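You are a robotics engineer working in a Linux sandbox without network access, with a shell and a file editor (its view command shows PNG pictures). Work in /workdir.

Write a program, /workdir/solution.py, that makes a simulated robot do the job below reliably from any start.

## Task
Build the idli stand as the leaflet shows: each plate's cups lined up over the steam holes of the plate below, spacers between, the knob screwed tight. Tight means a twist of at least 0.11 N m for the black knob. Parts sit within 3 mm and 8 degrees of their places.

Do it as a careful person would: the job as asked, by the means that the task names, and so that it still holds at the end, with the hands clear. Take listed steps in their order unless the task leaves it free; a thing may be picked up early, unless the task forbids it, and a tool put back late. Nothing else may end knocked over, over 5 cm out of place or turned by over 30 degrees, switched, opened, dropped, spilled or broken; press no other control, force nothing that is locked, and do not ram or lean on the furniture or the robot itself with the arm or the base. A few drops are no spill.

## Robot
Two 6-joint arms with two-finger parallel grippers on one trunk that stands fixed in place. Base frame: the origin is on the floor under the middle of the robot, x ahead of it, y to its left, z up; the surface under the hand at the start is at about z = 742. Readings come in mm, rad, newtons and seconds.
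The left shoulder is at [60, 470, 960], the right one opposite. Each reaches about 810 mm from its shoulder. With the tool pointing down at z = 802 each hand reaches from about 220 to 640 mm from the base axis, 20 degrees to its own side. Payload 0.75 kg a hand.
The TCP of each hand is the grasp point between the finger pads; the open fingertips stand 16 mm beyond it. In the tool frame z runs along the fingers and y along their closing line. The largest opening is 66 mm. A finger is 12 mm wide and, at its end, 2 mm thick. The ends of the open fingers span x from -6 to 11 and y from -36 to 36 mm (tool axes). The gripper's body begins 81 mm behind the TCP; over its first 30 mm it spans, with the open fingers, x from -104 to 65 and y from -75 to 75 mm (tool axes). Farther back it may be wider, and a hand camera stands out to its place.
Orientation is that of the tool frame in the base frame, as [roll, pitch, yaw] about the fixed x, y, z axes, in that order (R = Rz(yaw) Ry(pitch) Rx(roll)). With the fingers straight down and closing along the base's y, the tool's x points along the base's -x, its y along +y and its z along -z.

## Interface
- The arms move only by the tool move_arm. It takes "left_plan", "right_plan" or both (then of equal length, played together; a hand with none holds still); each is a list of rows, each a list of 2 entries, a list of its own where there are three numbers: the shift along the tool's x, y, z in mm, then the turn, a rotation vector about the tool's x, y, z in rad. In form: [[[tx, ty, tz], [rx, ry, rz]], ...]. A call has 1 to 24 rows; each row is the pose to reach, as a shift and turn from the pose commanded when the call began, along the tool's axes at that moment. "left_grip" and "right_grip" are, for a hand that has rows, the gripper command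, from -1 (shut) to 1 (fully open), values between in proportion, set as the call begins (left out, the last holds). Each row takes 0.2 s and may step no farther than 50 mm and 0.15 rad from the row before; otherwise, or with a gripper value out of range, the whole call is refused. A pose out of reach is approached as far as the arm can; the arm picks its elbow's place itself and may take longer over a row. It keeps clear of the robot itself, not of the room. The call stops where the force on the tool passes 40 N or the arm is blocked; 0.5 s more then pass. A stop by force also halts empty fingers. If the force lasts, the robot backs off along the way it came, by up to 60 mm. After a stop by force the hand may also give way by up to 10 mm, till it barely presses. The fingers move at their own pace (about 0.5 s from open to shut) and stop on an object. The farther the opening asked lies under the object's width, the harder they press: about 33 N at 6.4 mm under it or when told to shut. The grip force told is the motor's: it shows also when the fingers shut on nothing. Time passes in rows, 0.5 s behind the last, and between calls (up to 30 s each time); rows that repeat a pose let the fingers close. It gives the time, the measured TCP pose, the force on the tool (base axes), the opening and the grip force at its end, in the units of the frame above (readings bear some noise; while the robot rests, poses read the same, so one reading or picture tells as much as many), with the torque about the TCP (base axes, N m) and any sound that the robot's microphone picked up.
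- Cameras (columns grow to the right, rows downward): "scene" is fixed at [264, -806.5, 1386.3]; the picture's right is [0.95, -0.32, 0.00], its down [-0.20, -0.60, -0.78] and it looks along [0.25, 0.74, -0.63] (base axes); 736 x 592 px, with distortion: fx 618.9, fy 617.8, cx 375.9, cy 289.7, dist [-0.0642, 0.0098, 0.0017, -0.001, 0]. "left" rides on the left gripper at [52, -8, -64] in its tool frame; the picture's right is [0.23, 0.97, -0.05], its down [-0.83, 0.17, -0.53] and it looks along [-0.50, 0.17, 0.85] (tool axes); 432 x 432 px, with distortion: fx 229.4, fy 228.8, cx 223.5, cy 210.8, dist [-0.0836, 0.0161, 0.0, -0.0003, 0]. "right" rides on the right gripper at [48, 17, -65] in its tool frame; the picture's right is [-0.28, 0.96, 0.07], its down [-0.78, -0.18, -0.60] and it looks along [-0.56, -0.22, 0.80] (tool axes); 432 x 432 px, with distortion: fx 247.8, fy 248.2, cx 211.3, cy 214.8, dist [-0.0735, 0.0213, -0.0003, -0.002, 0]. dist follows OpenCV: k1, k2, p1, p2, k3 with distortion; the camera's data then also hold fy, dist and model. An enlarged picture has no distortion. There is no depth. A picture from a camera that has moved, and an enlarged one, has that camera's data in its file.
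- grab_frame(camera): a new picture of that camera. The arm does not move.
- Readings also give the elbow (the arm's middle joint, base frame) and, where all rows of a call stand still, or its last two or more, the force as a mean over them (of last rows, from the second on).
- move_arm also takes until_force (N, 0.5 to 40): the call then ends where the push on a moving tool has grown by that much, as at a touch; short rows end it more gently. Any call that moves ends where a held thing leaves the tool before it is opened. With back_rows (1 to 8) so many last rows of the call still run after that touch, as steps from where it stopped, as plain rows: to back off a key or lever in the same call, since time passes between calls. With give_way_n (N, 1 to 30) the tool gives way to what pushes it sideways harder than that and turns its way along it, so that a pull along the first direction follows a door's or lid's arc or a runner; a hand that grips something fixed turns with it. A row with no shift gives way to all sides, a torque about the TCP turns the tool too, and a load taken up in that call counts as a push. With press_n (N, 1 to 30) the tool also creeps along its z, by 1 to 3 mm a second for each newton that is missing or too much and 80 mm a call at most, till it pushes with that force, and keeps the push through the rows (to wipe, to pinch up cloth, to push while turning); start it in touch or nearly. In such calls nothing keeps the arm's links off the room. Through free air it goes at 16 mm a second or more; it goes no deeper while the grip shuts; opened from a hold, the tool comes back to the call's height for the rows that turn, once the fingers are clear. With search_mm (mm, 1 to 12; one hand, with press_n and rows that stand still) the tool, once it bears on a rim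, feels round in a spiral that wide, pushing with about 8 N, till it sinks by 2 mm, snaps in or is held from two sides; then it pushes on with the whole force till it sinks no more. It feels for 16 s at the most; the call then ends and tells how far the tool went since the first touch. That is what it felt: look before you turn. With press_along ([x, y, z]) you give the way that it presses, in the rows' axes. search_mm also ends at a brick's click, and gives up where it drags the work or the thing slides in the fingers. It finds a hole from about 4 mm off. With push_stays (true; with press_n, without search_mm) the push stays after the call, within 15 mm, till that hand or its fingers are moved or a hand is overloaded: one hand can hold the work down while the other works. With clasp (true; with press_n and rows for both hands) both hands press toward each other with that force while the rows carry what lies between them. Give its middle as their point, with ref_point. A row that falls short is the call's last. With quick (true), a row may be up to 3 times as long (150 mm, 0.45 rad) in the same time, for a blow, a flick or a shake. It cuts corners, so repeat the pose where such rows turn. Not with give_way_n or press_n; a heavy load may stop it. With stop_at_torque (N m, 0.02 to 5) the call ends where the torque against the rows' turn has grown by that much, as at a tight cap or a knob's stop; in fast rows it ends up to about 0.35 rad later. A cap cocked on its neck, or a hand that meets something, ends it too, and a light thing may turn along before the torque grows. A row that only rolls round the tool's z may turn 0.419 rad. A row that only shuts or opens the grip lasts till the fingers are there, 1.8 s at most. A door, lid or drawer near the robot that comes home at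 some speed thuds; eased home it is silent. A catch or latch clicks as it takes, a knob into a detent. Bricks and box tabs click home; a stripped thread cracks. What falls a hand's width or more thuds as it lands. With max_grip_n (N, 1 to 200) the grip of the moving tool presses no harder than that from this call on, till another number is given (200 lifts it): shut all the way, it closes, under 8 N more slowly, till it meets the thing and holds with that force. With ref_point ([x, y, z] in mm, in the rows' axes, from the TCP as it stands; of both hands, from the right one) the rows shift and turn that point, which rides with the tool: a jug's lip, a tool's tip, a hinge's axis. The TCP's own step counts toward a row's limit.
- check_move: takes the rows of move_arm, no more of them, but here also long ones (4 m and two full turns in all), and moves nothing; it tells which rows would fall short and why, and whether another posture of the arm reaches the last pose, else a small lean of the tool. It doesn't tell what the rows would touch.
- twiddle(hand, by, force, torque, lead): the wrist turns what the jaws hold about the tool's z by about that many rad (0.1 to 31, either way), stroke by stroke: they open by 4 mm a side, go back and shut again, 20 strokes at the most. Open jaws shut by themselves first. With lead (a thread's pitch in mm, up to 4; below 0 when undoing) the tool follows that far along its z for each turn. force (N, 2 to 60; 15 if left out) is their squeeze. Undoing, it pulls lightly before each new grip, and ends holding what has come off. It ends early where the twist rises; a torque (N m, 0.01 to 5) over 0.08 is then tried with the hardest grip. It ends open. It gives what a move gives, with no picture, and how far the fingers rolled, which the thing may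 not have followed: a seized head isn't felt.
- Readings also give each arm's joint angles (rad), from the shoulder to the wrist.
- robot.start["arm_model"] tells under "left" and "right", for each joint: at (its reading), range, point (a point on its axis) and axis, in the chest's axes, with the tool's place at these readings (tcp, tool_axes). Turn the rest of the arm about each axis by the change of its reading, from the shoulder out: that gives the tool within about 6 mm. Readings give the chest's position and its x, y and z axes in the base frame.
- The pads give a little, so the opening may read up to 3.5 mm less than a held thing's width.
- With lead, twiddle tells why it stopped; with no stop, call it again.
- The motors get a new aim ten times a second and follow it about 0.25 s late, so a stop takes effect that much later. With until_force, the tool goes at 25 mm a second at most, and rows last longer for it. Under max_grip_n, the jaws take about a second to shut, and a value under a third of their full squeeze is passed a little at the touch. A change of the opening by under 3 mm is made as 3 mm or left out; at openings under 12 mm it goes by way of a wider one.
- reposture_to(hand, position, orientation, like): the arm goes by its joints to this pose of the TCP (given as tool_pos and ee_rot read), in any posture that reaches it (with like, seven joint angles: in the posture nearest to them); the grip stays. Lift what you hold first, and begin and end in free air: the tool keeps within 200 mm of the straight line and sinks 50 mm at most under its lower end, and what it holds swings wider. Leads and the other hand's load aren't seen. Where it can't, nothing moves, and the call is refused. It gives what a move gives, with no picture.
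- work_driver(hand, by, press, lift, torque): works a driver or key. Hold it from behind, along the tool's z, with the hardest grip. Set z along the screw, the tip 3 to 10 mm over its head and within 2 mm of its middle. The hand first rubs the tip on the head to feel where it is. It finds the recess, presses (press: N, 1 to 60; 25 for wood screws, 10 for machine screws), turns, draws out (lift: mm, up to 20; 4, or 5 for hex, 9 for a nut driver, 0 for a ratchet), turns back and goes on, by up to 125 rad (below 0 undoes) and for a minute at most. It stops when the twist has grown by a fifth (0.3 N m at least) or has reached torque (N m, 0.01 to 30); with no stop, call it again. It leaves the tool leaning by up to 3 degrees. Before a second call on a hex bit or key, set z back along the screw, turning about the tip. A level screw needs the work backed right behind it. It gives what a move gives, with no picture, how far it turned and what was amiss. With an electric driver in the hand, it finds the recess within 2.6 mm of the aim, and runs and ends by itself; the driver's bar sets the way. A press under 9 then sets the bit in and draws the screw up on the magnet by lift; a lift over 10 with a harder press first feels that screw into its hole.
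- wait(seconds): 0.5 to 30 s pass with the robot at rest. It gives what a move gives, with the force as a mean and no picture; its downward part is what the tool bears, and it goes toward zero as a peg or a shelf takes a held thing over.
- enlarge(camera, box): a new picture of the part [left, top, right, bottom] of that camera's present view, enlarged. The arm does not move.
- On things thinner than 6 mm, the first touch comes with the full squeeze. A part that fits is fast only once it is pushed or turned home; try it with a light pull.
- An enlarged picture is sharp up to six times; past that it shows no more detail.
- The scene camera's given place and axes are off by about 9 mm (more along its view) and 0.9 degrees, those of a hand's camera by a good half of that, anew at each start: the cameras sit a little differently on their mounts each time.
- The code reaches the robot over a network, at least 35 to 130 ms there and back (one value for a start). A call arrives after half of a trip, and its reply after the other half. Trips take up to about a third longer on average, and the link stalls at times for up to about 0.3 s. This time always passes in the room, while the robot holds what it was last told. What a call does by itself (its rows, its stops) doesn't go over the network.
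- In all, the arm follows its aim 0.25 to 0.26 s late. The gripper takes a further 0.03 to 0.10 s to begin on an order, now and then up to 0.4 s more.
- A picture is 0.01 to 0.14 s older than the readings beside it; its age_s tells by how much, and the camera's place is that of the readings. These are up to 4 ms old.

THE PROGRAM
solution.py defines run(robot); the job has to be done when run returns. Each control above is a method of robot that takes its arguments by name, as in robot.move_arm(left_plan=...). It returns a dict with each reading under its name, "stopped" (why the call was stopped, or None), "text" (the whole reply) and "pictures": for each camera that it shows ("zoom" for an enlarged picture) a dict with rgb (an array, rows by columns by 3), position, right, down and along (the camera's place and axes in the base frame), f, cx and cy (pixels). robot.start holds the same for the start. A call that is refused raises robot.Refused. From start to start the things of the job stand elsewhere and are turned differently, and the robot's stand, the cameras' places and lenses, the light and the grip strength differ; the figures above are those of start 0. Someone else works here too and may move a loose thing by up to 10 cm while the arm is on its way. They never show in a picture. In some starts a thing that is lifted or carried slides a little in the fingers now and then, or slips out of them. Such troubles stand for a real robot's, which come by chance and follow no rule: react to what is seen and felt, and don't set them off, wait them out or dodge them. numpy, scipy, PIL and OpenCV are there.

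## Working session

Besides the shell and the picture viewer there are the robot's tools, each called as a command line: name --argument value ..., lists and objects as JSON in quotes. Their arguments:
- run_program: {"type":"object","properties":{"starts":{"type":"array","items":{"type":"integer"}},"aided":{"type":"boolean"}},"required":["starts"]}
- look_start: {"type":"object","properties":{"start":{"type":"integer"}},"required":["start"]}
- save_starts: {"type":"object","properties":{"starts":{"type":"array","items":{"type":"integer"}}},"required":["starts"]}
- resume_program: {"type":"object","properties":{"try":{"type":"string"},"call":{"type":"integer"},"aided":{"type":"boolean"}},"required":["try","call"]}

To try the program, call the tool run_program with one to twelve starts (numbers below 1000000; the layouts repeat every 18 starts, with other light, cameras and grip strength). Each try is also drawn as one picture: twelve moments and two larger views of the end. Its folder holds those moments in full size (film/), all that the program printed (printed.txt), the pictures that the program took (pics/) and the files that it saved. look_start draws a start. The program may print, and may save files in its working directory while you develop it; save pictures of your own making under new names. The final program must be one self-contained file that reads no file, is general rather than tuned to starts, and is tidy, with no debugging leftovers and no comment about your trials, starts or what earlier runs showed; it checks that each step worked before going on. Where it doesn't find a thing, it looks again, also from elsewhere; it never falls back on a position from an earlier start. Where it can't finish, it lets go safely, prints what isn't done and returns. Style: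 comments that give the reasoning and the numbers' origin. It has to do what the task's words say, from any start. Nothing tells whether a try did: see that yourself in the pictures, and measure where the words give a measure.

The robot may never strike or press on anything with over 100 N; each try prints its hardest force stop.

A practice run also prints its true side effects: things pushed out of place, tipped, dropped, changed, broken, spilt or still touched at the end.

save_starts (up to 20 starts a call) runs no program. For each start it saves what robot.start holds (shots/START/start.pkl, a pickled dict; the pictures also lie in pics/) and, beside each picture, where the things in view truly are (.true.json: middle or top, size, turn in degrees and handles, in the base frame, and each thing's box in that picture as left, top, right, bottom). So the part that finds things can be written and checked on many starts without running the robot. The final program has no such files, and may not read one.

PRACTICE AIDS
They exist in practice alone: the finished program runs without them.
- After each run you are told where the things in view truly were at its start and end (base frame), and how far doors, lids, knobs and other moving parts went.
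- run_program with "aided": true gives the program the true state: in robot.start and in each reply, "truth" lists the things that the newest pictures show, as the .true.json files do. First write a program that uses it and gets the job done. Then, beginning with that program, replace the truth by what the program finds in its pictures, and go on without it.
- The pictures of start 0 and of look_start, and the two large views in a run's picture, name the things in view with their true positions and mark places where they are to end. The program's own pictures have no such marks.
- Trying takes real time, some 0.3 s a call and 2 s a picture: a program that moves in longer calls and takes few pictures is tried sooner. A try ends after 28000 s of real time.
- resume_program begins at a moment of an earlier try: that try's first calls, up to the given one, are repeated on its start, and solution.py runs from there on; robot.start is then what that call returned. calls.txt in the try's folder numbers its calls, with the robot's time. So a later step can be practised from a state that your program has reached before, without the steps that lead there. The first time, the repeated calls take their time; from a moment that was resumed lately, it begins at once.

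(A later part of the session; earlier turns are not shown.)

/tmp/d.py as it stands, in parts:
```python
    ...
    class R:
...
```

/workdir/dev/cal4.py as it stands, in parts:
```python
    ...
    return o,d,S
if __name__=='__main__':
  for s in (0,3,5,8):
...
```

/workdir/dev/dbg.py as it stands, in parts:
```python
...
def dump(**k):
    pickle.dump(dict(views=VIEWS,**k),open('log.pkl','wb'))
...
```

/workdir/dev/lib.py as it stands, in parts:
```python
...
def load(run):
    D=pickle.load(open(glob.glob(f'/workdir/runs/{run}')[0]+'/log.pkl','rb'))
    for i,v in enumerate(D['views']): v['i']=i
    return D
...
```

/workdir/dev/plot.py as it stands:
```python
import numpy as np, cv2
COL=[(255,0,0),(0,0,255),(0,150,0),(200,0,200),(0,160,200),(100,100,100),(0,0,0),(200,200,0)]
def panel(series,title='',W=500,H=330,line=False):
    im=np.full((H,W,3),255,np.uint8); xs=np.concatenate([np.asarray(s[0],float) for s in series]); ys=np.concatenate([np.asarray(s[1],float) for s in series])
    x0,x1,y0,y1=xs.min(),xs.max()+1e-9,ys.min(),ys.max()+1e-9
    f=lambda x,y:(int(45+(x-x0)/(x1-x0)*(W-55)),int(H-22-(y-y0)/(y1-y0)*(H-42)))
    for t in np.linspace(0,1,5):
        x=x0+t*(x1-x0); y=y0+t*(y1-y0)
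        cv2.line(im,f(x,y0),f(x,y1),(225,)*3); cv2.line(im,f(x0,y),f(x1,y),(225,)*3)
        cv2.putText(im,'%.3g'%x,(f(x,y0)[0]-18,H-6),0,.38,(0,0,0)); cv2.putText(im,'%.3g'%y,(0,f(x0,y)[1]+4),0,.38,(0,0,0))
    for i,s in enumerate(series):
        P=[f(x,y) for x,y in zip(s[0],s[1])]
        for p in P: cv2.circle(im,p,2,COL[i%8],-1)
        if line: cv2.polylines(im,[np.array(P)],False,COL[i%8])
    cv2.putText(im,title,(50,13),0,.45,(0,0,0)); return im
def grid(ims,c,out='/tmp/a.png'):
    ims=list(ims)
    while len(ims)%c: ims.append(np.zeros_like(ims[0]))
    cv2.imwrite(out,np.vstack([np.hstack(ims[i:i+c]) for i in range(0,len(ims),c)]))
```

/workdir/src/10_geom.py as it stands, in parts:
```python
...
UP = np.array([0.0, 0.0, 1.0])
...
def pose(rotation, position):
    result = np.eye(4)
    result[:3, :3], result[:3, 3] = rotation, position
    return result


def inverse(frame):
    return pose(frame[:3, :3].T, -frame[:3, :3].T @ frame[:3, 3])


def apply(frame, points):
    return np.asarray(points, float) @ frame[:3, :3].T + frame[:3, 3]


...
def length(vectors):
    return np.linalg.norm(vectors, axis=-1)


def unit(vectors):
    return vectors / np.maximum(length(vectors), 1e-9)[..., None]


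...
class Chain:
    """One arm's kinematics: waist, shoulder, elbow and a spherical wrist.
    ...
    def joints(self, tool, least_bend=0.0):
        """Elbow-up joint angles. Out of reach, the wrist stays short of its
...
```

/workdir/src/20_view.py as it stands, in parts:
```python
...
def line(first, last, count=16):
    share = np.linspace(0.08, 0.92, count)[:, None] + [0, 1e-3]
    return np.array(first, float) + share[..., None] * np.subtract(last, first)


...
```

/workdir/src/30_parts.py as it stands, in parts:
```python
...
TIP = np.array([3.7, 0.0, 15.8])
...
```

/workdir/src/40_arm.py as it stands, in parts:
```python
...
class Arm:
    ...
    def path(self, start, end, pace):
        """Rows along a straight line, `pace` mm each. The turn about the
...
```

```bash
cd /workdir && for s in 0 6 10 12; do echo "== $s"; grep -v '^\s*$' runs/025_start$s/printed.txt | grep -B8 -A2 -m1 'held thing left' | sed 's/  */ /g' | cut -c1-260; done; cat dev/lib.py dev/sv.py
```

```text
== 0
344s v160 add =========== spacer
346s v162 inspect -> left count 1 [404.81 -45.72 766.38] lean [-0.05 -0.02] yaw -172.5 z/s 25.0 [0.07 0.52]
355s v165 find_tip -> [404.87 -46.47 873.63] rel [ 0.07 -0.74 -0.83] 0.64 0.86 0.81
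355s v166 pick left spacer[346. 112. 742.] tilt 0.30 turn 0.70 slack 0.38
363s v168 track -> spacer w 29.8 [0.86] [-0.34 -0.09 0. ] [0. 0. 0.]
371s v168 lower -> True gap [-0.63 1.82 -1.72] lag -3.9 tilt 0.30 turn 0.70 slack 0.38 w 29.8
374s v169 track -> spacer w 15.3 [0.88] [0.67 2.07 0.51] [-0.33 -0.34 0. ]
377s v169 -----
Trouble: the left arm did not finish a move (stopped in row 12 (left hand): the held thing left the tool; the commanded pose is now the measured one).
437s v212 unexplained -> [342. 116.]
440s v214 unexplained -> [666. -88.]
== 6
500s v159 add =========== plate
508s v161 inspect -> left count 4 [391.36 -73.39 787. ] lean [-0.24 0.02] yaw 87.3 z/s 54.2 [0.62 0.01]
517s v164 find_tip -> [390.71 -73.86 863.62] rel [-0.65 -0.47 -0.35] 0.54 0.64 0.69
517s v165 pick left plate[311. 195. 747.] tilt 0.40 turn -1.58 slack 0.59
527s v167 track -> plate w 34.0 [0.93] [0.23 0.23 0.41] [ 0. 0. -0.14]
535s v167 lower -> True gap [-0.34 -0.31 -0.37] lag -0.9 tilt 0.40 turn -1.58 slack 0.59 w 34.0
538s v168 track -> plate w 13.2 [0.87] [-0.2 0.03 -0.55] [-0.23 -0.1 0.06]
546s v168 -----
Trouble: the left arm did not finish a move (stopped in row 6 (left hand): the held thing left the tool; the commanded pose is now the measured one).
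601s v215 unexplained -> [286. -42.]
604s v219 unexplained -> [334. 6.]
== 10
402s v142 add =========== spacer
404s v144 inspect -> left count 3 [388.94 84.95 792.09] lean [-0.14 -0.47] yaw 150.1 z/s 53.8 [-0.03 0.49]
413s v147 find_tip -> [388.66 84.83 874.25] rel [-0.29 -0.12 -0.08] 0.70 0.78 0.63
413s v148 pick left spacer[251. 187. 739.] tilt 0.00 turn 0.17 slack 0.45
418s v150 track -> spacer w 30.0 [0.91] [ 0.33 -0.08 0. ] [0. 0. 0.]
425s v150 lower -> True gap [0.27 0.14 0.6 ] lag -1.5 tilt 0.00 turn 0.17 slack 0.44 w 30.0
428s v151 track -> spacer w 15.6 [0.83] [ 0.94 -0.19 -0.26] [ 0.2 -0.12 0. ]
430s v151 -----
Trouble: the left arm did not finish a move (stopped in row 4 (left hand): the held thing left the tool; the commanded pose is now the measured one).
489s v195 unexplained -> [294. 182.]
492s v197 unexplained -> [210. 420.]
== 12
652s v225 add =========== plate
654s v227 inspect -> left count 4 [309.38 -40.92 798.33] lean [ 0.04 -0.04] yaw 90.6 z/s 53.6 [0.80 -0.11]
663s v230 find_tip -> [309.24 -41.66 876.48] rel [-0.13 -0.74 -0.95] 0.76 0.79 0.78
663s v231 pick left plate[544. 288. 758.] tilt 0.10 turn 0.00 slack 0.37
670s v233 track -> plate w 34.0 [0.93] [-0.26 -0.14 0.38] [ 0. -0. 0.01]
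677s v233 lower -> True gap [-0.23 0.13 -0.15] lag -3.6 tilt 0.10 turn 0.00 slack 0.37 w 34.0
680s v234 track -> plate w 13.5 [0.89] [-0.46 0.41 -0.13] [ 0.15 0.34 -1.73]
690s v234 -----
Trouble: the left arm did not finish a move (stopped in row 15 (left hand): the held thing left the tool; the commanded pose is now the measured one).
754s v296 unexplained -> [ 234. -586.]
761s v297 unexplained -> [364. 52.]
import glob,pickle,sys
for _f in sorted(glob.glob('/workdir/src/[1-8]*.py')): exec(compile(open(_f).read(),_f,'exec'))
from plot import *
np.set_printoptions(precision=2,suppress=True,linewidth=200)
def camT(p): return pose(Rotation.from_matrix(np.c_[p['right'],p['down'],p['along']]).as_matrix(),p['position'])
def draw(rgb,view=None,outs=(),pts=(),size=432,text=''):
    k=size/rgb.shape[1]; im=cv2.resize(np.ascontiguousarray(rgb[:,:,::-1]),None,fx=k,fy=k,interpolation=cv2.INTER_AREA if k<1 else cv2.INTER_CUBIC)
    for i,o in enumerate(outs):
        for u in view.pixels(o[:,0] if o.ndim==3 else o):
            if np.abs(u).max()<5000: cv2.circle(im,tuple(int(round(16*v)) for v in (u+.5)*k-.5),10,[(0,0,255),(0,255,255),(255,0,0),(255,0,255)][i%4],-1,cv2.LINE_AA,4)
    for u in pts: cv2.circle(im,tuple(int(v) for v in (np.array(u)+.5)*k),5,(255,255,0),1)
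    cv2.putText(im,text,(2,12),0,.42,(0,255,255)); return im
def load(run):
    D=pickle.load(open(glob.glob(f'/workdir/runs/{run}')[0]+'/log.pkl','rb'))
    for i,v in enumerate(D['views']): v['i']=i
    return D
def vw(v):
    if 'rgb' not in v['pic']: v['pic']['rgb']=cv2.imdecode(v['pic']['jpg'],1)
    return View(v['pic'],v['cam'])
def show(v,size=300,outs=None,flip=True,gain=1.):
    view=vw(v)
    if outs is None: outs=[max(v['notes'],key=lambda n:n[1])[0]] if v['notes'] else []
    im=draw(np.clip(v['pic']['rgb']*gain,0,255).astype(np.uint8),view,outs,size=size)
    if flip: im=np.ascontiguousarray(im[::-1,::-1])
    cv2.putText(im,f"{v['i']} {v['h'][0]} {v['tag']} "+' '.join('%.2f'%n[1] for n in v['notes'][:4]),(2,12),0,.42,(0,255,255)); return im

class FakeArm(Arm):
    def __init__(s,D,v):
        s.hand=v['h']; s.chain=Chain(D['start'],s.hand); s.zero_errors,s.base,s.mount,_=D['arms'][s.hand=='right']; s.reading=v['reading']; s.opening=v['w']; s.v=v; s.side=1 if s.hand=='left' else -1
    def look(s,*a): return vw(s.v)
def faketable(D):
    T=Table([]); T.survey.scale,T.survey.table=D['scale'],D['table']; return T
# sv.py run size cols sel...   sel: tag | a-b | n
from lib import *
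D=load(sys.argv[1]); V=D['views']; size,cols=int(sys.argv[2]),int(sys.argv[3]); L=[]
for s in sys.argv[4:]:
    if s[0].isdigit():
        a,_,b=s.partition('-'); L+=V[int(a):int(b or a)+1]
    else: L+=[v for v in V if v['tag']==s]
import os
if os.path.exists('/tmp/a.png'): os.remove('/tmp/a.png')
grid([show(v,size) for v in L],cols)
```

```bash
cd /workdir && for s in 0 6 10 12; do echo "== $s"; grep -B2 -A1 -m1 'held thing left' runs/025_start$s/steps.txt | sed 's/  */ /g' | cut -c1-330; done; python - <<'EOF'
import pickle
D=pickle.load(open('/workdir/runs/025_start12/log.pkl','rb'))
for t in D['views'][297]['truth']: print(t)
EOF
ls runs/025_start12/film
```

```text
== 0
372.4 l grip<pick 4 tip [344.4 114.8 746.2] ax [16.6 -3.5] yaw 78.9 lead [ 3 -5 -11 -2 4 11] F [-0.5, 1.0, 3.3] w 15.3 
373.9 l rise<pick 5 tip [343.7 116.6 761.9] ax [16.3 -2.9] yaw 78.7 lead [ 3 -34 -11 1 1 3] F [-0.8, 0.1, -6.3] w 15.3 
377.4 l go<carry 27 tip [356.4 75.3 882.3] ax [14.4 -5.7] yaw 65.9 lead [0 0 0 0 0 0] F [-1.7, 2.5, -1.5] w 0.0 stopped in row 12 (left hand): the held thing left the tool; the commanded pose is now the measured one 
379.0 l grip<withdraw 4 tip [356.4 75.6 882.3] ax [14.4 -5.6] yaw 66.0 lead [ 1 0 0 -2 -2 3] F [-2.0, 1.6, -0.5] w 16.0 
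== 6
536.5 l grip<pick 4 tip [310.3 194. 750. ] ax [-16.5 -14.6] yaw -47.5 lead [-1 -1 -3 -6 2 6] F [2.4, -0.6, 6.5] w 13.2 
538.0 l rise<pick 5 tip [309.6 194.2 767.6] ax [-16.6 -14.5] yaw -47.5 lead [ 0 -28 -5 -6 7 7] F [3.1, -2.1, -7.2] w 13.2 
545.9 l go<carry 34 tip [378.7 -35.2 920. ] ax [ 12.2 -17.2] yaw 35.8 lead [0 0 0 0 0 0] F [0.3, -1.4, 0.2] w 0.0 stopped in row 6 (left hand): the held thing left the tool; the commanded pose is now the measured one 
547.5 l grip<withdraw 4 tip [379. -35.2 920. ] ax [ 12.3 -17.1] yaw 35.8 lead [ 0 -1 1 -1 -1 -1] F [4.3, -7.1, 2.5] w 15.8 
== 10
426.7 l grip<pick 4 tip [251.6 188.4 744.4] ax [-0.2 0.4] yaw 44.2 lead [ 1 -3 -3 -1 0 4] F [-0.9, 1.9, 9.3] w 15.6 
428.3 l rise<pick 5 tip [250.8 189.6 761.6] ax [-0.4 0.6] yaw 44.2 lead [ 1 -28 -6 0 3 1] F [1.7, -2.8, -6.6] w 15.6 
430.3 l go<carry 28 tip [250.1 191.8 804.4] ax [-1.5 2.3] yaw 44.1 lead [0 0 0 0 0 0] F [-0.1, -0.5, 0.1] w 0.0 stopped in row 4 (left hand): the held thing left the tool; the commanded pose is now the measured one 
431.9 l grip<withdraw 4 tip [250.1 191.8 804.4] ax [-1.5 2.3] yaw 44.1 lead [0 0 0 0 0 0] F [-1.5, 1.6, 0.7] w 16.0 
== 12
678.8 l grip<pick 4 tip [544.5 287.7 759.9] ax [ 5.6 -1.8] yaw 69.6 lead [ 1 -1 -13 -4 8 9] F [-0.8, -0.1, 5.1] w 13.8 
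680.5 l rise<pick 5 tip [542. 288.9 775.6] ax [ 5.1 -1.7] yaw 69.3 lead [ 0 -33 -23 -4 12 3] F [5.4, -1.5, -6.3] w 13.5 
690.1 l go<carry 43 tip [331.5 -4. 930. ] ax [ 3.1 -3.3] yaw 39.2 lead [0 0 0 0 0 0] F [4.0, -7.8, 3.9] w 0.0 stopped in row 15 (left hand): the held thing left the tool; the commanded pose is now the measured one 
692.6 l grip<withdraw 4 tip [331.6 -4.1 930. ] ax [ 3.1 -3.3] yaw 39.2 lead [ 0 -1 1 0 -1 0] F [2.8, -6.1, 1.1] w 16.0 
{'name': 'idli stand foot', 'centre': [305.0, -41.0, 813.0], 'size': [102.0, 102.0, 130.0], 'yaw': -65.0, 'tilt': 0, 'foot_top_z': [748.0, 877.0]}
{'name': 'idli plate', 'centre': [351.0, 25.0, 787.0], 'size': [140.0, 140.0, 20.0], 'yaw': -93.0, 'tilt': 33, 'foot_top_z': [727.0, 846.0]}
{'name': 'steel spacer', 'centre': [305.0, -41.0, 817.0], 'size': [17.0, 17.0, 15.0], 'yaw': -114.0, 'tilt': 7, 'foot_top_z': [809.0, 826.0]}
{'name': 'idli plate', 'centre': [305.0, -40.0, 771.0], 'size': [140.0, 140.0, 20.0], 'yaw': 0.0, 'tilt': 0, 'foot_top_z': [761.0, 781.0]}
{'name': 'steel spacer', 'centre': [376.0, 262.0, 755.0], 'size': [17.0, 17.0, 15.0], 'yaw': -83.0, 'tilt': 0, 'foot_top_z': [748.0, 763.0]}
{'name': 'idli plate', 'centre': [320.0, 387.0, 758.0], 'size': [140.0, 140.0, 20.0], 'yaw': -29.0, 'tilt': 0, 'foot_top_z': [748.0, 768.0]}
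{'name': 'steel spacer', 'centre': [305.0, -41.0, 789.0], 'size': [17.0, 17.0, 15.0], 'yaw': -159.0, 'tilt': 0, 'foot_top_z': [781.0, 796.0]}
{'name': 'idli plate', 'centre': [305.0, -41.0, 799.0], 'size': [140.0, 140.0, 20.0], 'yaw': -58.0, 'tilt': 8, 'foot_top_z': [777.0, 822.0]}
{'name': 'black knob', 'centre': [386.0, 121.0, 761.0], 'size': [28.0, 28.0, 26.0], 'yaw': -38.0, 'tilt': 0, 'foot_top_z': [748.0, 773.0]}
00_0s.png
01_50s.png
02_113s.png
03_187s.png
04_293s.png
05_463s.png
06_743s.png
07_920s.png
08_1137s.png
09_1402s.png
10_1728s.png
11_2067s.png
```

```bash
cd /workdir && python - <<'EOF'
import cv2,glob,numpy as np
L=[]
for s in (0,6,10,12):
    f=sorted(glob.glob(f'runs/025_start{s}/film/*.png'))[7 if s!=6 else 6]; im=cv2.imread(f); print(f,im.shape); L.append(im)
h=min(i.shape[0] for i in L)
L=[cv2.resize(i,(640,int(640*i.shape[0]/i.shape[1]))) for i in L]
cv2.imwrite('/tmp/a.png',np.vstack([np.hstack(L[:2]),np.hstack(L[2:])]))
EOF
```

```text
runs/025_start0/film/07_837s.png (400, 640, 3)
runs/025_start6/film/06_658s.png (400, 640, 3)
runs/025_start10/film/07_842s.png (400, 640, 3)
runs/025_start12/film/07_920s.png (400, 640, 3)
```

View /tmp/a.png

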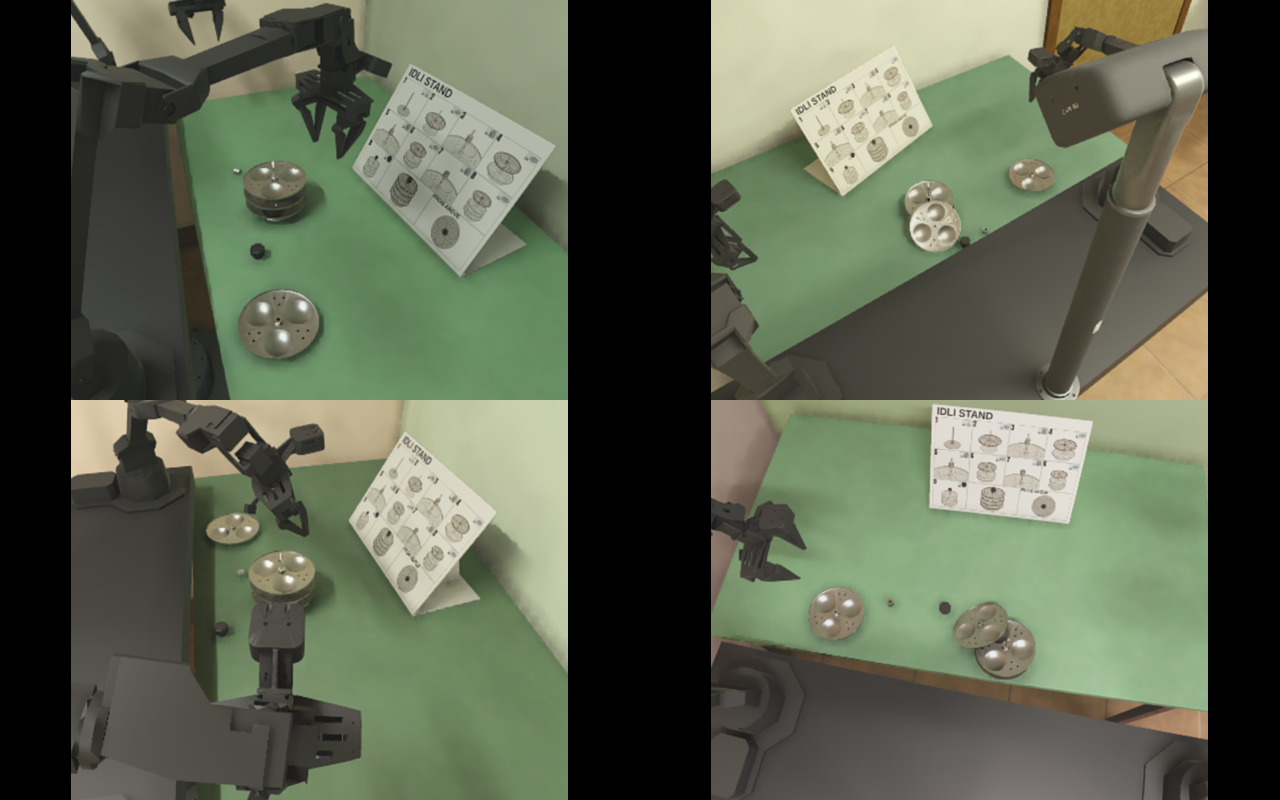

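```bash
cd /workdir && f(){ echo "== $1"; grep -v '^\s*$' runs/025_start$1/printed.txt | grep -B$3 -m1 "$2" | head -n -2| sed 's/  */ /g' | cut -c1-200; }; f 7 'not get to' 4; f 9 'not get to' 4; f 11 'not get to' 4; f 5 'does not sit' 5; f 8 'does not sit' 5;  for s in 0 11 13; do f $s 'cannot be made out' 4; grep -A3 'cannot be made out' runs/025_start$s/printed.txt | grep -o 'scan -> foot[^]]*'; done; grep -B2 -A1 -m1 'withdraw' runs/025_start{7,9,11}/steps.txt -h | sed 's/  */ /g' | cut -c1-150
```

```text
== 7
157s v105 pick right spacer[334. -8. 739.] tilt 0.00 turn 0.17 slack 0.22
162s v107 track -> spacer w 30.0 [0.83] [0.07 0.06 0. ] [0. 0. 0.]
171s v107 lower -> True gap [ 3.14 3.39 -0.95] lag -6.4 tilt 0.00 turn 0.17 slack 0.22 w 30.0
== 9
298s v114 pick left plate[381. 216. 747.] tilt 0.01 turn -0.00 slack 0.56
304s v116 track -> plate w 33.7 [0.87] [-0.65 0.28 0.14] [-0. 0. 0.16]
311s v116 lower -> True gap [ 3.87 -3.33 0.79] lag -1.4 tilt 0.01 turn 0.00 slack 0.56 w 33.7
== 11
348s v149 pick left plate[467. 157. 741.] tilt 0.01 turn -0.00 slack 0.29
354s v151 track -> plate w 34.0 [0.93] [0.67 0.07 0.77] [0. 0. 0.16]
362s v151 lower -> True gap [ 2.73 -3.56 0.13] lag -5.1 tilt 0.01 turn -0.00 slack 0.29 w 34.0
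== 5
528s v163 track -> plate w 13.8 [0.66] [-0.12 0.44 0.07] [ 0.59 0.3 -0.04]
545s v164 lower -> True gap [0.42 0.63 0.78] lag -12.4 tilt 0.40 turn -0.15 slack 0.24 w 13.4
549s v164 lower -> True gap [-1.15 1.78 0.09] lag -10.3 tilt 0.40 turn -0.15 slack 0.20 w 13.4
549s v165 track -> plate w 13.4 [0.18 0.11 0.13 0.18 0.08] None
== 8
822s v241 track -> knob w 44.1 [0.85] [0.02 0. 0. ] [ 0. 0. -0.03]
829s v241 lower -> True gap [-0.11 -0.28 -0.95] lag -3.1 tilt 0.30 turn 0.65 slack 0.35 w 44.1
832s v242 track -> knob w 26.7 [0.50 0.50 0.50 0.49 0.50] [0.15 0.14 0.06] [-0.32 0.07 0.56]
840s v243 track -> knob w 26.7 [0.35 0.25 0.29 0.35 0.35] None
== 0
198s v99 lower -> True gap [-0.16 -0.56 0.48] lag -1.6 tilt 0.00 turn -0.01 slack 0.54 w 26.0
202s v99 move ======= foot[494. -52. 742.](([330. -10.]))
202s v99 pick right foot[494. -52. 742.] tilt 0.30 turn 0.00 slack 0.34
scan -> foot[404. -45. 742.
== 11
225s v97 lower -> True gap [0.37 1. 0.79] lag 4.8 tilt 0.01 turn 0.12 slack 0.46 w 26.0
229s v97 move ======= foot[425. -18. 730.](([330. -10.]))
229s v97 pick right foot[425. -18. 730.] tilt 0.20 turn 0.00 slack 0.32
scan -> foot[367.  39. 730.
== 13
680s v198 inspect -> right count 7 [329.61 -20.32 848.55] lean [0.31 0.71] yaw 179.7 z/s 111.7 [0.01 -0.01 0.03 0.03]
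680s v198 align error 0.2
680s v198 add =========== knob
scan -> foot[328. -20. 740.
169.9 r trim<lower 1 tip [338.5 -3.1 746.1] ax [0.8 1.2] yaw 159.1 lead [ 2 -8 -3 1 0 0] F [2.8, 3.1, 2.2] w 30.0 
170.7 r trim<lower 1 tip [337.6 -4.4 743.3] ax [0.7 1.1] yaw 159.0 lead [ 2 -11 -1 1 -1 -1] F [2.2, 3.3, 1.3] w 30.0 
173.1 r rise<withdraw 5 tip [335.7 -6.8 775.8] ax [0.3 0.3] yaw 158.7 lead [ 2 -40 -13 -2 3 0] F [-0.2, 0.0, -6.0] w 30.0 
177.2 r go<travel 18 tip [ 342.2 -395.3 999.3] ax [ 4.4 29.4] yaw 169.8 lead [ -3 -17 2 5 3 -11] F [1.4, -0.1, -1.7] w 66.0 
--
310.6 l trim<lower 1 tip [387.6 211.5 752.5] ax [ 0.3 -1.1] yaw 51.7 lead [-1 -4 -1 1 0 -2] F [2.0, -2.0, 2.8] w 33.7 
311.4 l trim<lower 1 tip [386.2 212.6 749.5] ax [ 0.3 -1. ] yaw 51.6 lead [ 0 -3 -1 0 -2 -1] F [1.7, -1.2, 3.3] w 33.7 
313.0 l rise<withdraw 5 tip [382.6 214.5 783.7] ax [-0.6 -0.6] yaw 51.4 lead [ 0 -35 -9 -1 -1 1] F [-0.6, 0.0, -5.7] w 33.7 
317.4 l go<travel 19 tip [338.9 393.7 993.5] ax [ 3.8 -29.2] yaw 9.6 lead [ 10 -14 -9 -9 5 8] F [1.8, -0.1, -2.7] w 65.6 
--
361.3 l trim<lower 1 tip [470.4 154.7 745.1] ax [ 0.1 -0.8] yaw 52.7 lead [ -2 -12 4 -2 -11 0] F [-2.1, 2.4, 2.4] w 34.0 
362.1 l trim<lower 1 tip [470.1 154.7 743.4] ax [ 0.3 -0.9] yaw 52.7 lead [ -1 -13 6 -2 -9 0] F [2.3, -1.3, 1.4] w 34.0 
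363.8 l rise<withdraw 5 tip [467.5 156.3 778.4] ax [-0.2 -0.7] yaw 52.8 lead [ -2 -32 -11 1 0 0] F [7.7, -5.6, -3.8] w 34.0 
368.4 l go<travel 20 tip [339.8 396.7 989.9] ax [ 4.2 -29.3] yaw 9.6 lead [ -2 -12 -4 -8 0 -3] F [6.8, 0.0, -0.7] w 66.0 
```

```bash
cd /workdir && grep -E '<screw|<settle|tighten' runs/025_start11/steps.txt | awk '/grip<screw/{f=1} f' | grep -v bear_down | sed 's/  */ /g; s/ax \[[^]]*\]//; s/F \[[^]]*\]//' | cut -c1-110 | head -48
```

```text
977.3 r grip<screw 4 tip [318.6 5. 861.7]  yaw 149.7 lead [ 0 -6 -9 0 7 6]  w 26.0 
984.5 r roll<screw 23 tip [321. 12.7 861.3]  yaw -5.5 lead [-1 -5 -4 0 5 9]  w 26.0 
991.5 r trim<settle 1 tip [324.6 10.8 861.9]  yaw -50.3 lead [ 2 -20 -22 0 6 5]  w 49.9 
993.1 r grip<screw 4 tip [324.7 11.6 862.9]  yaw -50.2 lead [ 2 -19 -20 -1 6 7]  w 26.0 
1006.4 r roll<screw 46 tip [319.7 14.6 861.9]  yaw -5.3 lead [-6 -5 -6 0 6 10]  w 26.0 
1013.6 r trim<settle 1 tip [322.9 11.4 860.2]  yaw -50.3 lead [ 0 -39 -5 -3 2 1]  w 49.9 
1014.5 r trim<settle 1 tip [323.4 12.1 864. ]  yaw -50.3 lead [ -1 -38 -20 -3 3 0]  w 49.9 
1016.0 r grip<screw 4 tip [323.2 12.5 864.2]  yaw -50.2 lead [ -1 -39 -17 -3 1 0]  w 26.0 
1029.2 r roll<screw 46 tip [319. 15.3 863.1]  yaw -5.2 lead [-4 -5 -6 -1 6 12]  w 26.0 
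1036.4 r trim<settle 1 tip [323. 12.8 863.1]  yaw -50.1 lead [ 1 -38 -1 -4 -2 3]  w 49.9 
1037.2 r trim<settle 1 tip [322.4 11.1 863.2]  yaw -50.1 lead [ 0 -32 -14 -4 7 2]  w 49.9 
1038.8 r grip<screw 4 tip [321.5 10.8 863.2]  yaw -49.7 lead [ -3 -32 -13 -1 3 6]  w 26.0 
1054.7 r roll<screw 47 tip [318.3 11.8 862. ]  yaw -5.7 lead [ -1 -2 -11 0 7 6]  w 26.0 
1061.7 r trim<settle 1 tip [322.4 13.9 867. ]  yaw -50.5 lead [ -3 -9 -15 -2 1 0]  w 49.9 
1062.5 r trim<settle 1 tip [324.2 12.1 865.1]  yaw -50.5 lead [ -2 -37 1 -1 -6 1]  w 49.9 
1064.1 r grip<screw 4 tip [323.7 11.8 864.2]  yaw -50.2 lead [ -3 -31 -12 -1 6 6]  w 26.0 
1078.1 r roll<screw 46 tip [317. 15.6 862.4]  yaw -5.3 lead [-7 -7 -5 -4 4 11]  w 26.0 
1085.2 r trim<settle 1 tip [321.2 11.4 861.3]  yaw -50.2 lead [ 1 -32 -15 -3 9 3]  w 49.9 
1086.0 r trim<settle 1 tip [322.1 11.6 864. ]  yaw -49.9 lead [ -2 -9 -25 0 10 4]  w 49.9 
1086.8 r trim<settle 1 tip [323.4 12.2 865.9]  yaw -49.9 lead [ -1 -6 -24 -2 10 5]  w 49.9 
1088.4 r grip<screw 4 tip [322.6 13.4 866.4]  yaw -49.9 lead [ -4 -11 -13 -1 2 3]  w 25.8 
1102.2 r roll<screw 47 tip [315.6 18.2 865.9]  yaw -5.4 lead [-9 -4 -6 -4 8 7]  w 25.5 
1109.2 r trim<settle 1 tip [321.9 14. 864.5]  yaw -50.2 lead [ 1 -37 -1 -4 -3 6]  w 49.5 
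1110.2 r trim<settle 1 tip [322.6 12.1 863. ]  yaw -50.2 lead [ 0 -39 0 -3 -5 5]  w 49.5 
1111.8 r grip<screw 4 tip [321.2 13.4 863.7]  yaw -49.6 lead [ -3 -35 -5 -3 3 11]  w 26.0 
1126.4 r roll<screw 47 tip [314.8 17.8 861.5]  yaw -5.3 lead [-8 -7 -6 -4 9 12]  w 26.0 
1133.4 r trim<settle 1 tip [321.6 12.3 861. ]  yaw -50.5 lead [ 1 -34 -13 -4 8 -1]  w 49.9 
1134.3 r trim<settle 1 tip [321.9 12.7 864.7]  yaw -50.4 lead [ -2 -34 -15 -2 0 -3]  w 49.9 
1135.1 r trim<settle 1 tip [324.2 13.4 866. ]  yaw -50.4 lead [ -2 -31 -15 -1 6 -3]  w 49.9 
1135.9 r trim<settle 1 tip [323.6 11.3 863.7]  yaw -50.4 lead [ -2 -33 -10 0 5 -3]  w 49.9 
1137.5 r grip<screw 4 tip [321.8 11.6 864.3]  yaw -49.9 lead [ -5 -32 -9 1 1 2]  w 26.0 
1151.7 r roll<screw 47 tip [315.7 14.2 862.2]  yaw -5.6 lead [-6 -7 -6 -3 2 13]  w 26.0 
1158.9 r trim<settle 1 tip [320.5 13.8 864.5]  yaw -50.4 lead [ -2 -18 -20 0 4 1]  w 49.9 
1159.7 r trim<settle 1 tip [323.3 13.9 866.2]  yaw -50.4 lead [ -2 -20 -11 0 0 1]  w 49.9 
1160.5 r trim<settle 1 tip [325. 13. 866.4]  yaw -50.3 lead [ 0 -35 3 -2 -8 6]  w 49.9 
1161.3 r trim<settle 1 tip [325.1 12.2 864.2]  yaw -50.8 lead [ 1 -35 0 -1 -2 7]  w 49.9 
1162.1 r trim<settle 1 tip [324.3 11.7 863. ]  yaw -50.9 lead [ 3 -38 2 -4 -3 8]  w 49.9 
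1164.3 r grip<screw 4 tip [324. 11.9 861.5]  yaw -50.8 lead [ 0 -20 -14 -2 5 3]  w 49.9 
1166.1 r rise<screw 6 tip [325.9 14.7 906.3]  yaw -50.7 lead [ 1 -41 -6 -2 -5 7]  w 49.9 
1181.5 l trim<settle 1 tip [315.2 10.4 895.8]  yaw 38.6 lead [-10 -19 22 2 -21 -11]  w 49.9 
1182.3 l trim<settle 1 tip [311.7 9.8 887.5]  yaw 38.5 lead [ -7 -8 4 2 -5 -11]  w 49.9 
1183.1 l trim<settle 1 tip [314. 5.4 892. ]  yaw 38.6 lead [ -5 -13 0 0 -10 -6]  w 49.9 
1183.9 l trim<settle 1 tip [313.4 6.1 888.4]  yaw 38.6 lead [ -4 -41 14 2 -15 -6]  w 49.9 
1184.7 l trim<settle 1 tip [312.7 8. 886.6]  yaw 38.5 lead [ -3 -47 18 1 -18 -6]  w 49.9 
1185.5 l trim<settle 1 tip [312.1 9. 887.5]  yaw 38.5 lead [ -2 -46 14 1 -15 -5]  w 49.9 
1192.9 l grip<screw 4 tip [314.5 7.3 857.8]  yaw 38.3 lead [ -1 -12 1 3 -4 -8]  w 26.0 
1196.8 l roll<screw 25 tip [316.3 7.4 857.5]  yaw -24.1 lead [0 0 0 0 0 0]  w 26.0 stopped in row 10 (left han
1202.8 l trim<settle 1 tip [314.2 -0.8 866.6]  yaw 157.1 lead [ 1 -21 7 1 -6 21]  w 49.9 
```

```bash
cd /workdir && for s in 7 9 11; do grep -B11 -m1 'withdraw' runs/025_start$s/steps.txt | head -11 | sed 's/  */ /g; s/ax \[[^]]*\]//; s/F \[[^]]*\].*//; s/yaw [^ ]*//' | cut -c1-110; echo; done; sed -n '1,12p' runs/025_start7/calls.txt | cut -c1-200; grep -h -m1 -o 'stopped in row.*torque.*' runs/025_start11/steps.txt
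```

```text
162.9 r trim<settle 1 tip [333.4 -9.7 770.1]   lead [ 0 -5 -19 -1 -6 5] 
163.7 r trim<settle 1 tip [335.3 -6.1 767.7]   lead [ -1 -9 5 2 -12 0] 
164.4 r trim<lower 1 tip [335.2 -7. 764.3]   lead [ 0 -7 3 1 -9 2] 
165.2 r trim<lower 1 tip [334.9 -6.8 760.9]   lead [ 0 -9 7 1 -11 1] 
165.9 r trim<lower 1 tip [334.9 -6.5 758.5]   lead [ -1 -10 13 1 -16 1] 
166.7 r trim<lower 1 tip [334.4 -7.8 754.9]   lead [ 0 -8 7 0 -13 3] 
167.5 r trim<lower 1 tip [334.1 -8.1 750.1]   lead [ -1 -10 7 0 -13 2] 
168.2 r trim<lower 1 tip [333.8 -8.6 745.4]   lead [ -1 -10 3 0 -9 2] 
169.2 r trim<lower 1 tip [338. -3.9 747.5]   lead [ 1 -9 -11 0 -1 0] 
169.9 r trim<lower 1 tip [338.5 -3.1 746.1]   lead [ 2 -8 -3 1 0 0] 
170.7 r trim<lower 1 tip [337.6 -4.4 743.3]   lead [ 2 -11 -1 1 -1 -1] 

301.7 l go<travel 15 tip [316.7 223.7 927.1]   lead [ 3 -24 1 -1 -4 -3] 
304.0 l go<travel 8 tip [381. 216.3 792.1]   lead [ 2 -7 5 -2 -8 1] 
305.1 l trim<settle 2 tip [382.5 216.7 776.1]   lead [ 0 -6 5 -1 -9 -1] 
305.9 l trim<settle 1 tip [381.9 216.8 770.5]   lead [-1 -6 3 1 -9 -2] 
306.7 l trim<lower 1 tip [382.2 216.9 765.9]   lead [-2 -8 2 0 -5 -2] 
307.5 l trim<lower 1 tip [381.9 216.3 762.3]   lead [-1 -8 1 -1 -5 1] 
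308.3 l trim<lower 1 tip [382.1 216.2 758.8]   lead [-2 -7 0 0 -3 2] 
309.1 l trim<lower 1 tip [381.5 216.6 754.9]   lead [-1 -9 1 -1 -9 4] 
309.9 l trim<lower 1 tip [384.9 213.6 752.7]   lead [ -2 -8 -11 3 -3 -6] 
310.6 l trim<lower 1 tip [387.6 211.5 752.5]   lead [-1 -4 -1 1 0 -2] 
311.4 l trim<lower 1 tip [386.2 212.6 749.5]   lead [ 0 -3 -1 0 -2 -1] 

354.0 l go<travel 8 tip [466.9 160. 782.6]   lead [ -2 -10 0 -4 0 -4] 
354.9 l trim<settle 1 tip [466.4 160. 768. ]   lead [ -3 -11 -2 -3 -1 -5] 
355.8 l trim<settle 1 tip [467.7 158.6 765.6]   lead [ -4 -13 7 -4 -11 -1] 
356.5 l trim<lower 1 tip [468.3 158. 762.7]   lead [-4 -9 4 -4 -5 -1] 
357.3 l trim<lower 1 tip [467.9 158.3 759.3]   lead [-4 -8 1 -4 -2 -1] 
358.1 l trim<lower 1 tip [467.5 158.2 756.2]   lead [-4 -8 3 -4 -6 -1] 
358.9 l trim<lower 1 tip [467.4 158.3 752.7]   lead [-4 -9 5 -3 -9 -1] 
359.7 l trim<lower 1 tip [466.7 158.8 749.4]   lead [-4 -5 -2 -2 -5 -2] 
360.5 l trim<lower 1 tip [469. 155.6 747. ]   lead [ -3 -11 -5 -1 -11 -1] 
361.3 l trim<lower 1 tip [470.4 154.7 745.1]   lead [ -2 -12 4 -2 -11 0] 
362.1 l trim<lower 1 tip [470.1 154.7 743.4]   lead [ -1 -13 6 -2 -9 0] 

1 1.8 s reposture_to
2 3.1 s reposture_to
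3 4.7 s move_arm
4 4.7 s enlarge
5 4.8 s enlarge
6 4.9 s enlarge
7 5.1 s enlarge
8 5.1 s enlarge
9 7.3 s move_arm
10 7.3 s enlarge
11 7.4 s enlarge
12 7.5 s enlarge
stopped in row 10 (left hand): the torque grew by the amount asked; the commanded pose is now the measured one 
```

```bash
cd /workdir/dev && cat plot.py | head -20; cat > id1.py <<'EOF'
from lib import *
import re
def steps(run):
    D=load(run); out=[]
    ch={h[0]:Chain(D['start'],h) for h in('left','right')}
    for l in open(f'/workdir/runs/{run}/steps.txt'):
        b=[np.array(x.replace(',',' ').split(),float) for x in re.findall(r'\[([^\]]*)\]',l)[:4]]; w=l.split()
        yaw=np.radians(float(re.search(r'yaw (\S+)',l)[1])); z=np.r_[np.radians(b[1]),0]; z[2]=-np.sqrt(1-z@z)
        y=np.array([np.cos(yaw),np.sin(yaw),0]); y[2]=-(y@z)/z[2]; y=unit(y); R=np.c_[np.cross(y,z),y,z]
        T=pose(R,b[0]-R@TIP); ze,base,_,_=D['arms'][w[1]=='r']
        q=ch[w[1]].joints(inverse(base)@T)-ze
        out.append(dict(t=float(w[0]),h=w[1],name=w[2],n=int(w[3]),q=q*1000,lead=b[2],F=b[3],tip=b[0],reach=length((apply(T,-ch[w[1]].hand*UP)-ch[w[1]].shoulder)[:2]),bend=q[2]-ch[w[1]].crank,stop='stopped' in l,run=run))
    return out
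if __name__=='__main__':
    S=[]
    for s in (1,3,5,7,8,9,11,13): S+=steps(f'025_start{s}')
    pickle.dump(S,open('/tmp/steps.pkl','wb'))
EOF
python id1.py; python -c "import matplotlib" ; cat > /tmp/p.py <<'EOF'
import sys; sys.path.insert(0,'/workdir/dev')
import pickle,numpy as np,cv2
S=pickle.load(open('/tmp/steps.pkl','rb'))
P=[(a,b) for a,b in zip(S,S[1:]) if a['h']==b['h'] and b['n']==1 and b['name'].startswith('trim') and a['run']==b['run']]
print(len(P))
ims=[]
for j in (0,1,2,4):
    im=np.full((480,480,3),255,np.uint8)
    for k in range(-60,61,10):
        c=(120,120,120) if k==0 else (225,225,225)
        cv2.line(im,(240+4*k,0),(240+4*k,480),c); cv2.line(im,(0,240+4*k),(480,240+4*k),c)
    cv2.line(im,(0,480),(480,0),(200,200,200))
    for a,b in P:
        d=b['q'][j]-a['q'][j]; l0=b['lead'][j]+d
        c=(0,0,255) if b['bend']<.7 else (0,160,0) if b['bend']<1 else (255,0,0)
        cv2.circle(im,(int(240+4*l0),int(240-4*d)),1,c,-1)
    cv2.putText(im,'joint %d'%j,(5,15),0,.5,(0,0,0)); ims.append(im)
cv2.imwrite('/tmp/a.png',np.vstack([np.hstack(ims[:2]),np.hstack(ims[2:])]))
EOF
python /tmp/p.py
```

```text
import numpy as np, cv2
COL=[(255,0,0),(0,0,255),(0,150,0),(200,0,200),(0,160,200),(100,100,100),(0,0,0),(200,200,0)]
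def panel(series,title='',W=500,H=330,line=False):
    im=np.full((H,W,3),255,np.uint8); xs=np.concatenate([np.asarray(s[0],float) for s in series]); ys=np.concatenate([np.asarray(s[1],float) for s in series])
    x0,x1,y0,y1=xs.min(),xs.max()+1e-9,ys.min(),ys.max()+1e-9
    f=lambda x,y:(int(45+(x-x0)/(x1-x0)*(W-55)),int(H-22-(y-y0)/(y1-y0)*(H-42)))
    for t in np.linspace(0,1,5):
        x=x0+t*(x1-x0); y=y0+t*(y1-y0)
        cv2.line(im,f(x,y0),f(x,y1),(225,)*3); cv2.line(im,f(x0,y),f(x1,y),(225,)*3)
        cv2.putText(im,'%.3g'%x,(f(x,y0)[0]-18,H-6),0,.38,(0,0,0)); cv2.putText(im,'%.3g'%y,(0,f(x0,y)[1]+4),0,.38,(0,0,0))
    for i,s in enumerate(series):
        P=[f(x,y) for x,y in zip(s[0],s[1])]
        for p in P: cv2.circle(im,p,2,COL[i%8],-1)
        if line: cv2.polylines(im,[np.array(P)],False,COL[i%8])
    cv2.putText(im,title,(50,13),0,.45,(0,0,0)); return im
def grid(ims,c,out='/tmp/a.png'):
    ims=list(ims)
    while len(ims)%c: ims.append(np.zeros_like(ims[0]))
    cv2.imwrite(out,np.vstack([np.hstack(ims[i:i+c]) for i in range(0,len(ims),c)]))
2810Traceback (most recent call last):
  File "<string>", line 1, in <module>
    import matplotlib
ModuleNotFoundError: No module named 'matplotlib'
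```

View /tmp/a.png

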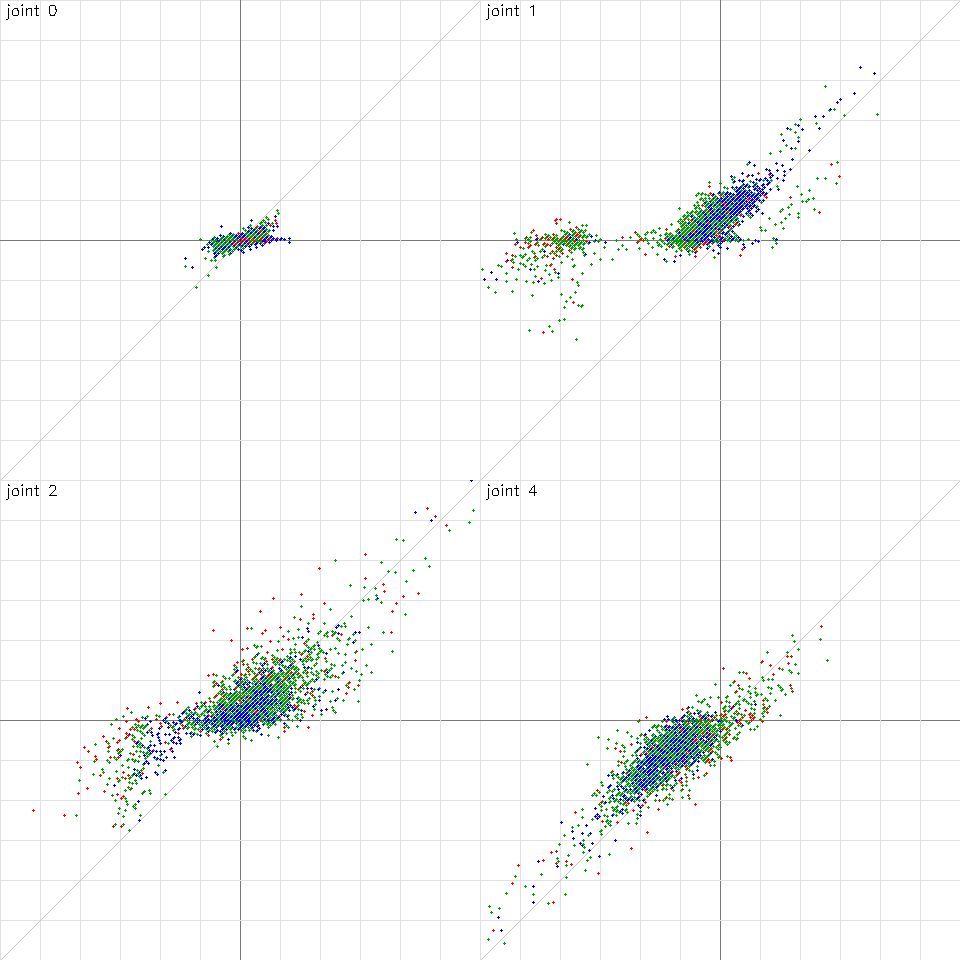

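```bash
cd /workdir/dev && cat > /tmp/p.py <<'EOF'
import pickle,numpy as np
np.set_printoptions(precision=1,suppress=True,linewidth=200)
S=pickle.load(open('/tmp/steps.pkl','rb'))
P=[(a,b) for a,b in zip(S,S[1:]) if a['h']==b['h'] and a['run']==b['run'] and not b['stop'] and b['name'].split('<')[0] in('trim','rise') and b['reach']>430 and b['t']<600]
for run in sorted({b['run'] for a,b in P}):
  for h in 'lr':
    o=[]
    for j in (1,2,4):
        for sg in (1,-1):
            L=[b['lead'][j] for a,b in P if b['run']==run and b['h']==h and sg*(b['q'][j]-a['q'][j])>5]
            o.append('%4.0f±%2.0f(%3d)'%(np.median(L),np.std(L),len(L)) if L else ' '*12)
    print(run[9:].ljust(2),h,*o)
EOF
python /tmp/p.py; grep -c 'lower -> False' ../runs/025_*/printed.txt | sed 's/.*start//; s/.printed.txt//' | tr '\n' ' '; cat ../runs/025_start{1,3,5,7,8,9,11,13}/steps.txt | awk '{print $3}' | uniq -c | awk '$2=="trim<settle"{h[$1]++} END{for(k=1;k<=12;k++)printf "%d:%d ",k,h[k]}'
```

```text
1  l   -6± 2( 32)  -40± 3(  3)   -5± 4( 34)  -18± 7(  6)   -1± 5(  3)   -5± 3( 54)
1  r  -10± 2( 50)  -41± 4( 10)    0± 4( 74)  -10± 5( 10)    0± 4(  8)   -7± 3(124)
11 l   -7± 4( 35)  -38± 7(  7)   -2± 7( 39)   -7± 6(  7)    1± 3(  5)   -2± 5( 62)
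11 r   -6± 6( 28)  -38± 7(  5)    0± 7( 22)  -11± 4(  5)    0± 5(  4)   -2± 4( 41)
13 l   -8± 3( 53)  -35± 5(  7)   -3± 4( 38)  -20± 8(  9)    2± 6(  5)   -2± 4( 81)
13 r   -7± 3( 32)  -40± 5(  6)   -2± 7( 30)  -15± 4( 11)    2± 6(  6)   -3± 5( 61)
3  l   -9± 2( 44)  -35± 6(  7)   -2± 4( 45)  -14± 8(  8)    2± 6(  5)   -4± 4( 92)
3  r   -7± 2( 40)  -43± 5( 10)   -2± 5( 57)  -17± 6( 13)    4± 6( 10)   -4± 4( 89)
5  l   -6±10( 36)  -38±10(  8)  -10± 6( 36)  -20± 6( 24)    2± 6( 13)   -1± 6( 69)
5  r   -6± 2( 47)  -37± 4(  5)   -4± 4( 45)  -18± 3(  6)    1± 2(  4)   -2± 4( 76)
7  l   -7± 2( 43)  -36± 5(  4)   -2± 4( 30)  -16± 3(  5)    2± 3(  4)   -4± 3( 59)
7  r   -8± 3( 60)  -39±11(  9)    3± 5( 63)  -13± 5( 13)    2± 3(  9)   -6± 3(110)
8  l   -6± 3( 91)  -39±10( 13)   -4± 6( 75)  -13± 4( 15)    2± 4( 11)   -4± 5(139)
8  r   -8± 1(  6)  -36± 0(  1)   -3± 2(  8)  -22± 2(  2)    4± 5(  2)   -4± 2( 15)
9  l   -9± 2( 40)  -39± 4(  5)   -1± 4( 37)  -12± 4(  7)   -2± 3(  6)   -3± 4( 66)
9  r   -6± 2( 28)  -40± 5(  4)   -1± 5( 31)  -12± 3(  7)    1± 5(  4)   -5± 4( 58)
0:0 1:0 10:2 11:0 12:1 13:0 3:0 5:0 6:1 7:0 8:2 9:1 1:18 2:122 3:51 4:11 5:9 6:9 7:2 8:1 9:2 10:3 11:2 12:3 
```

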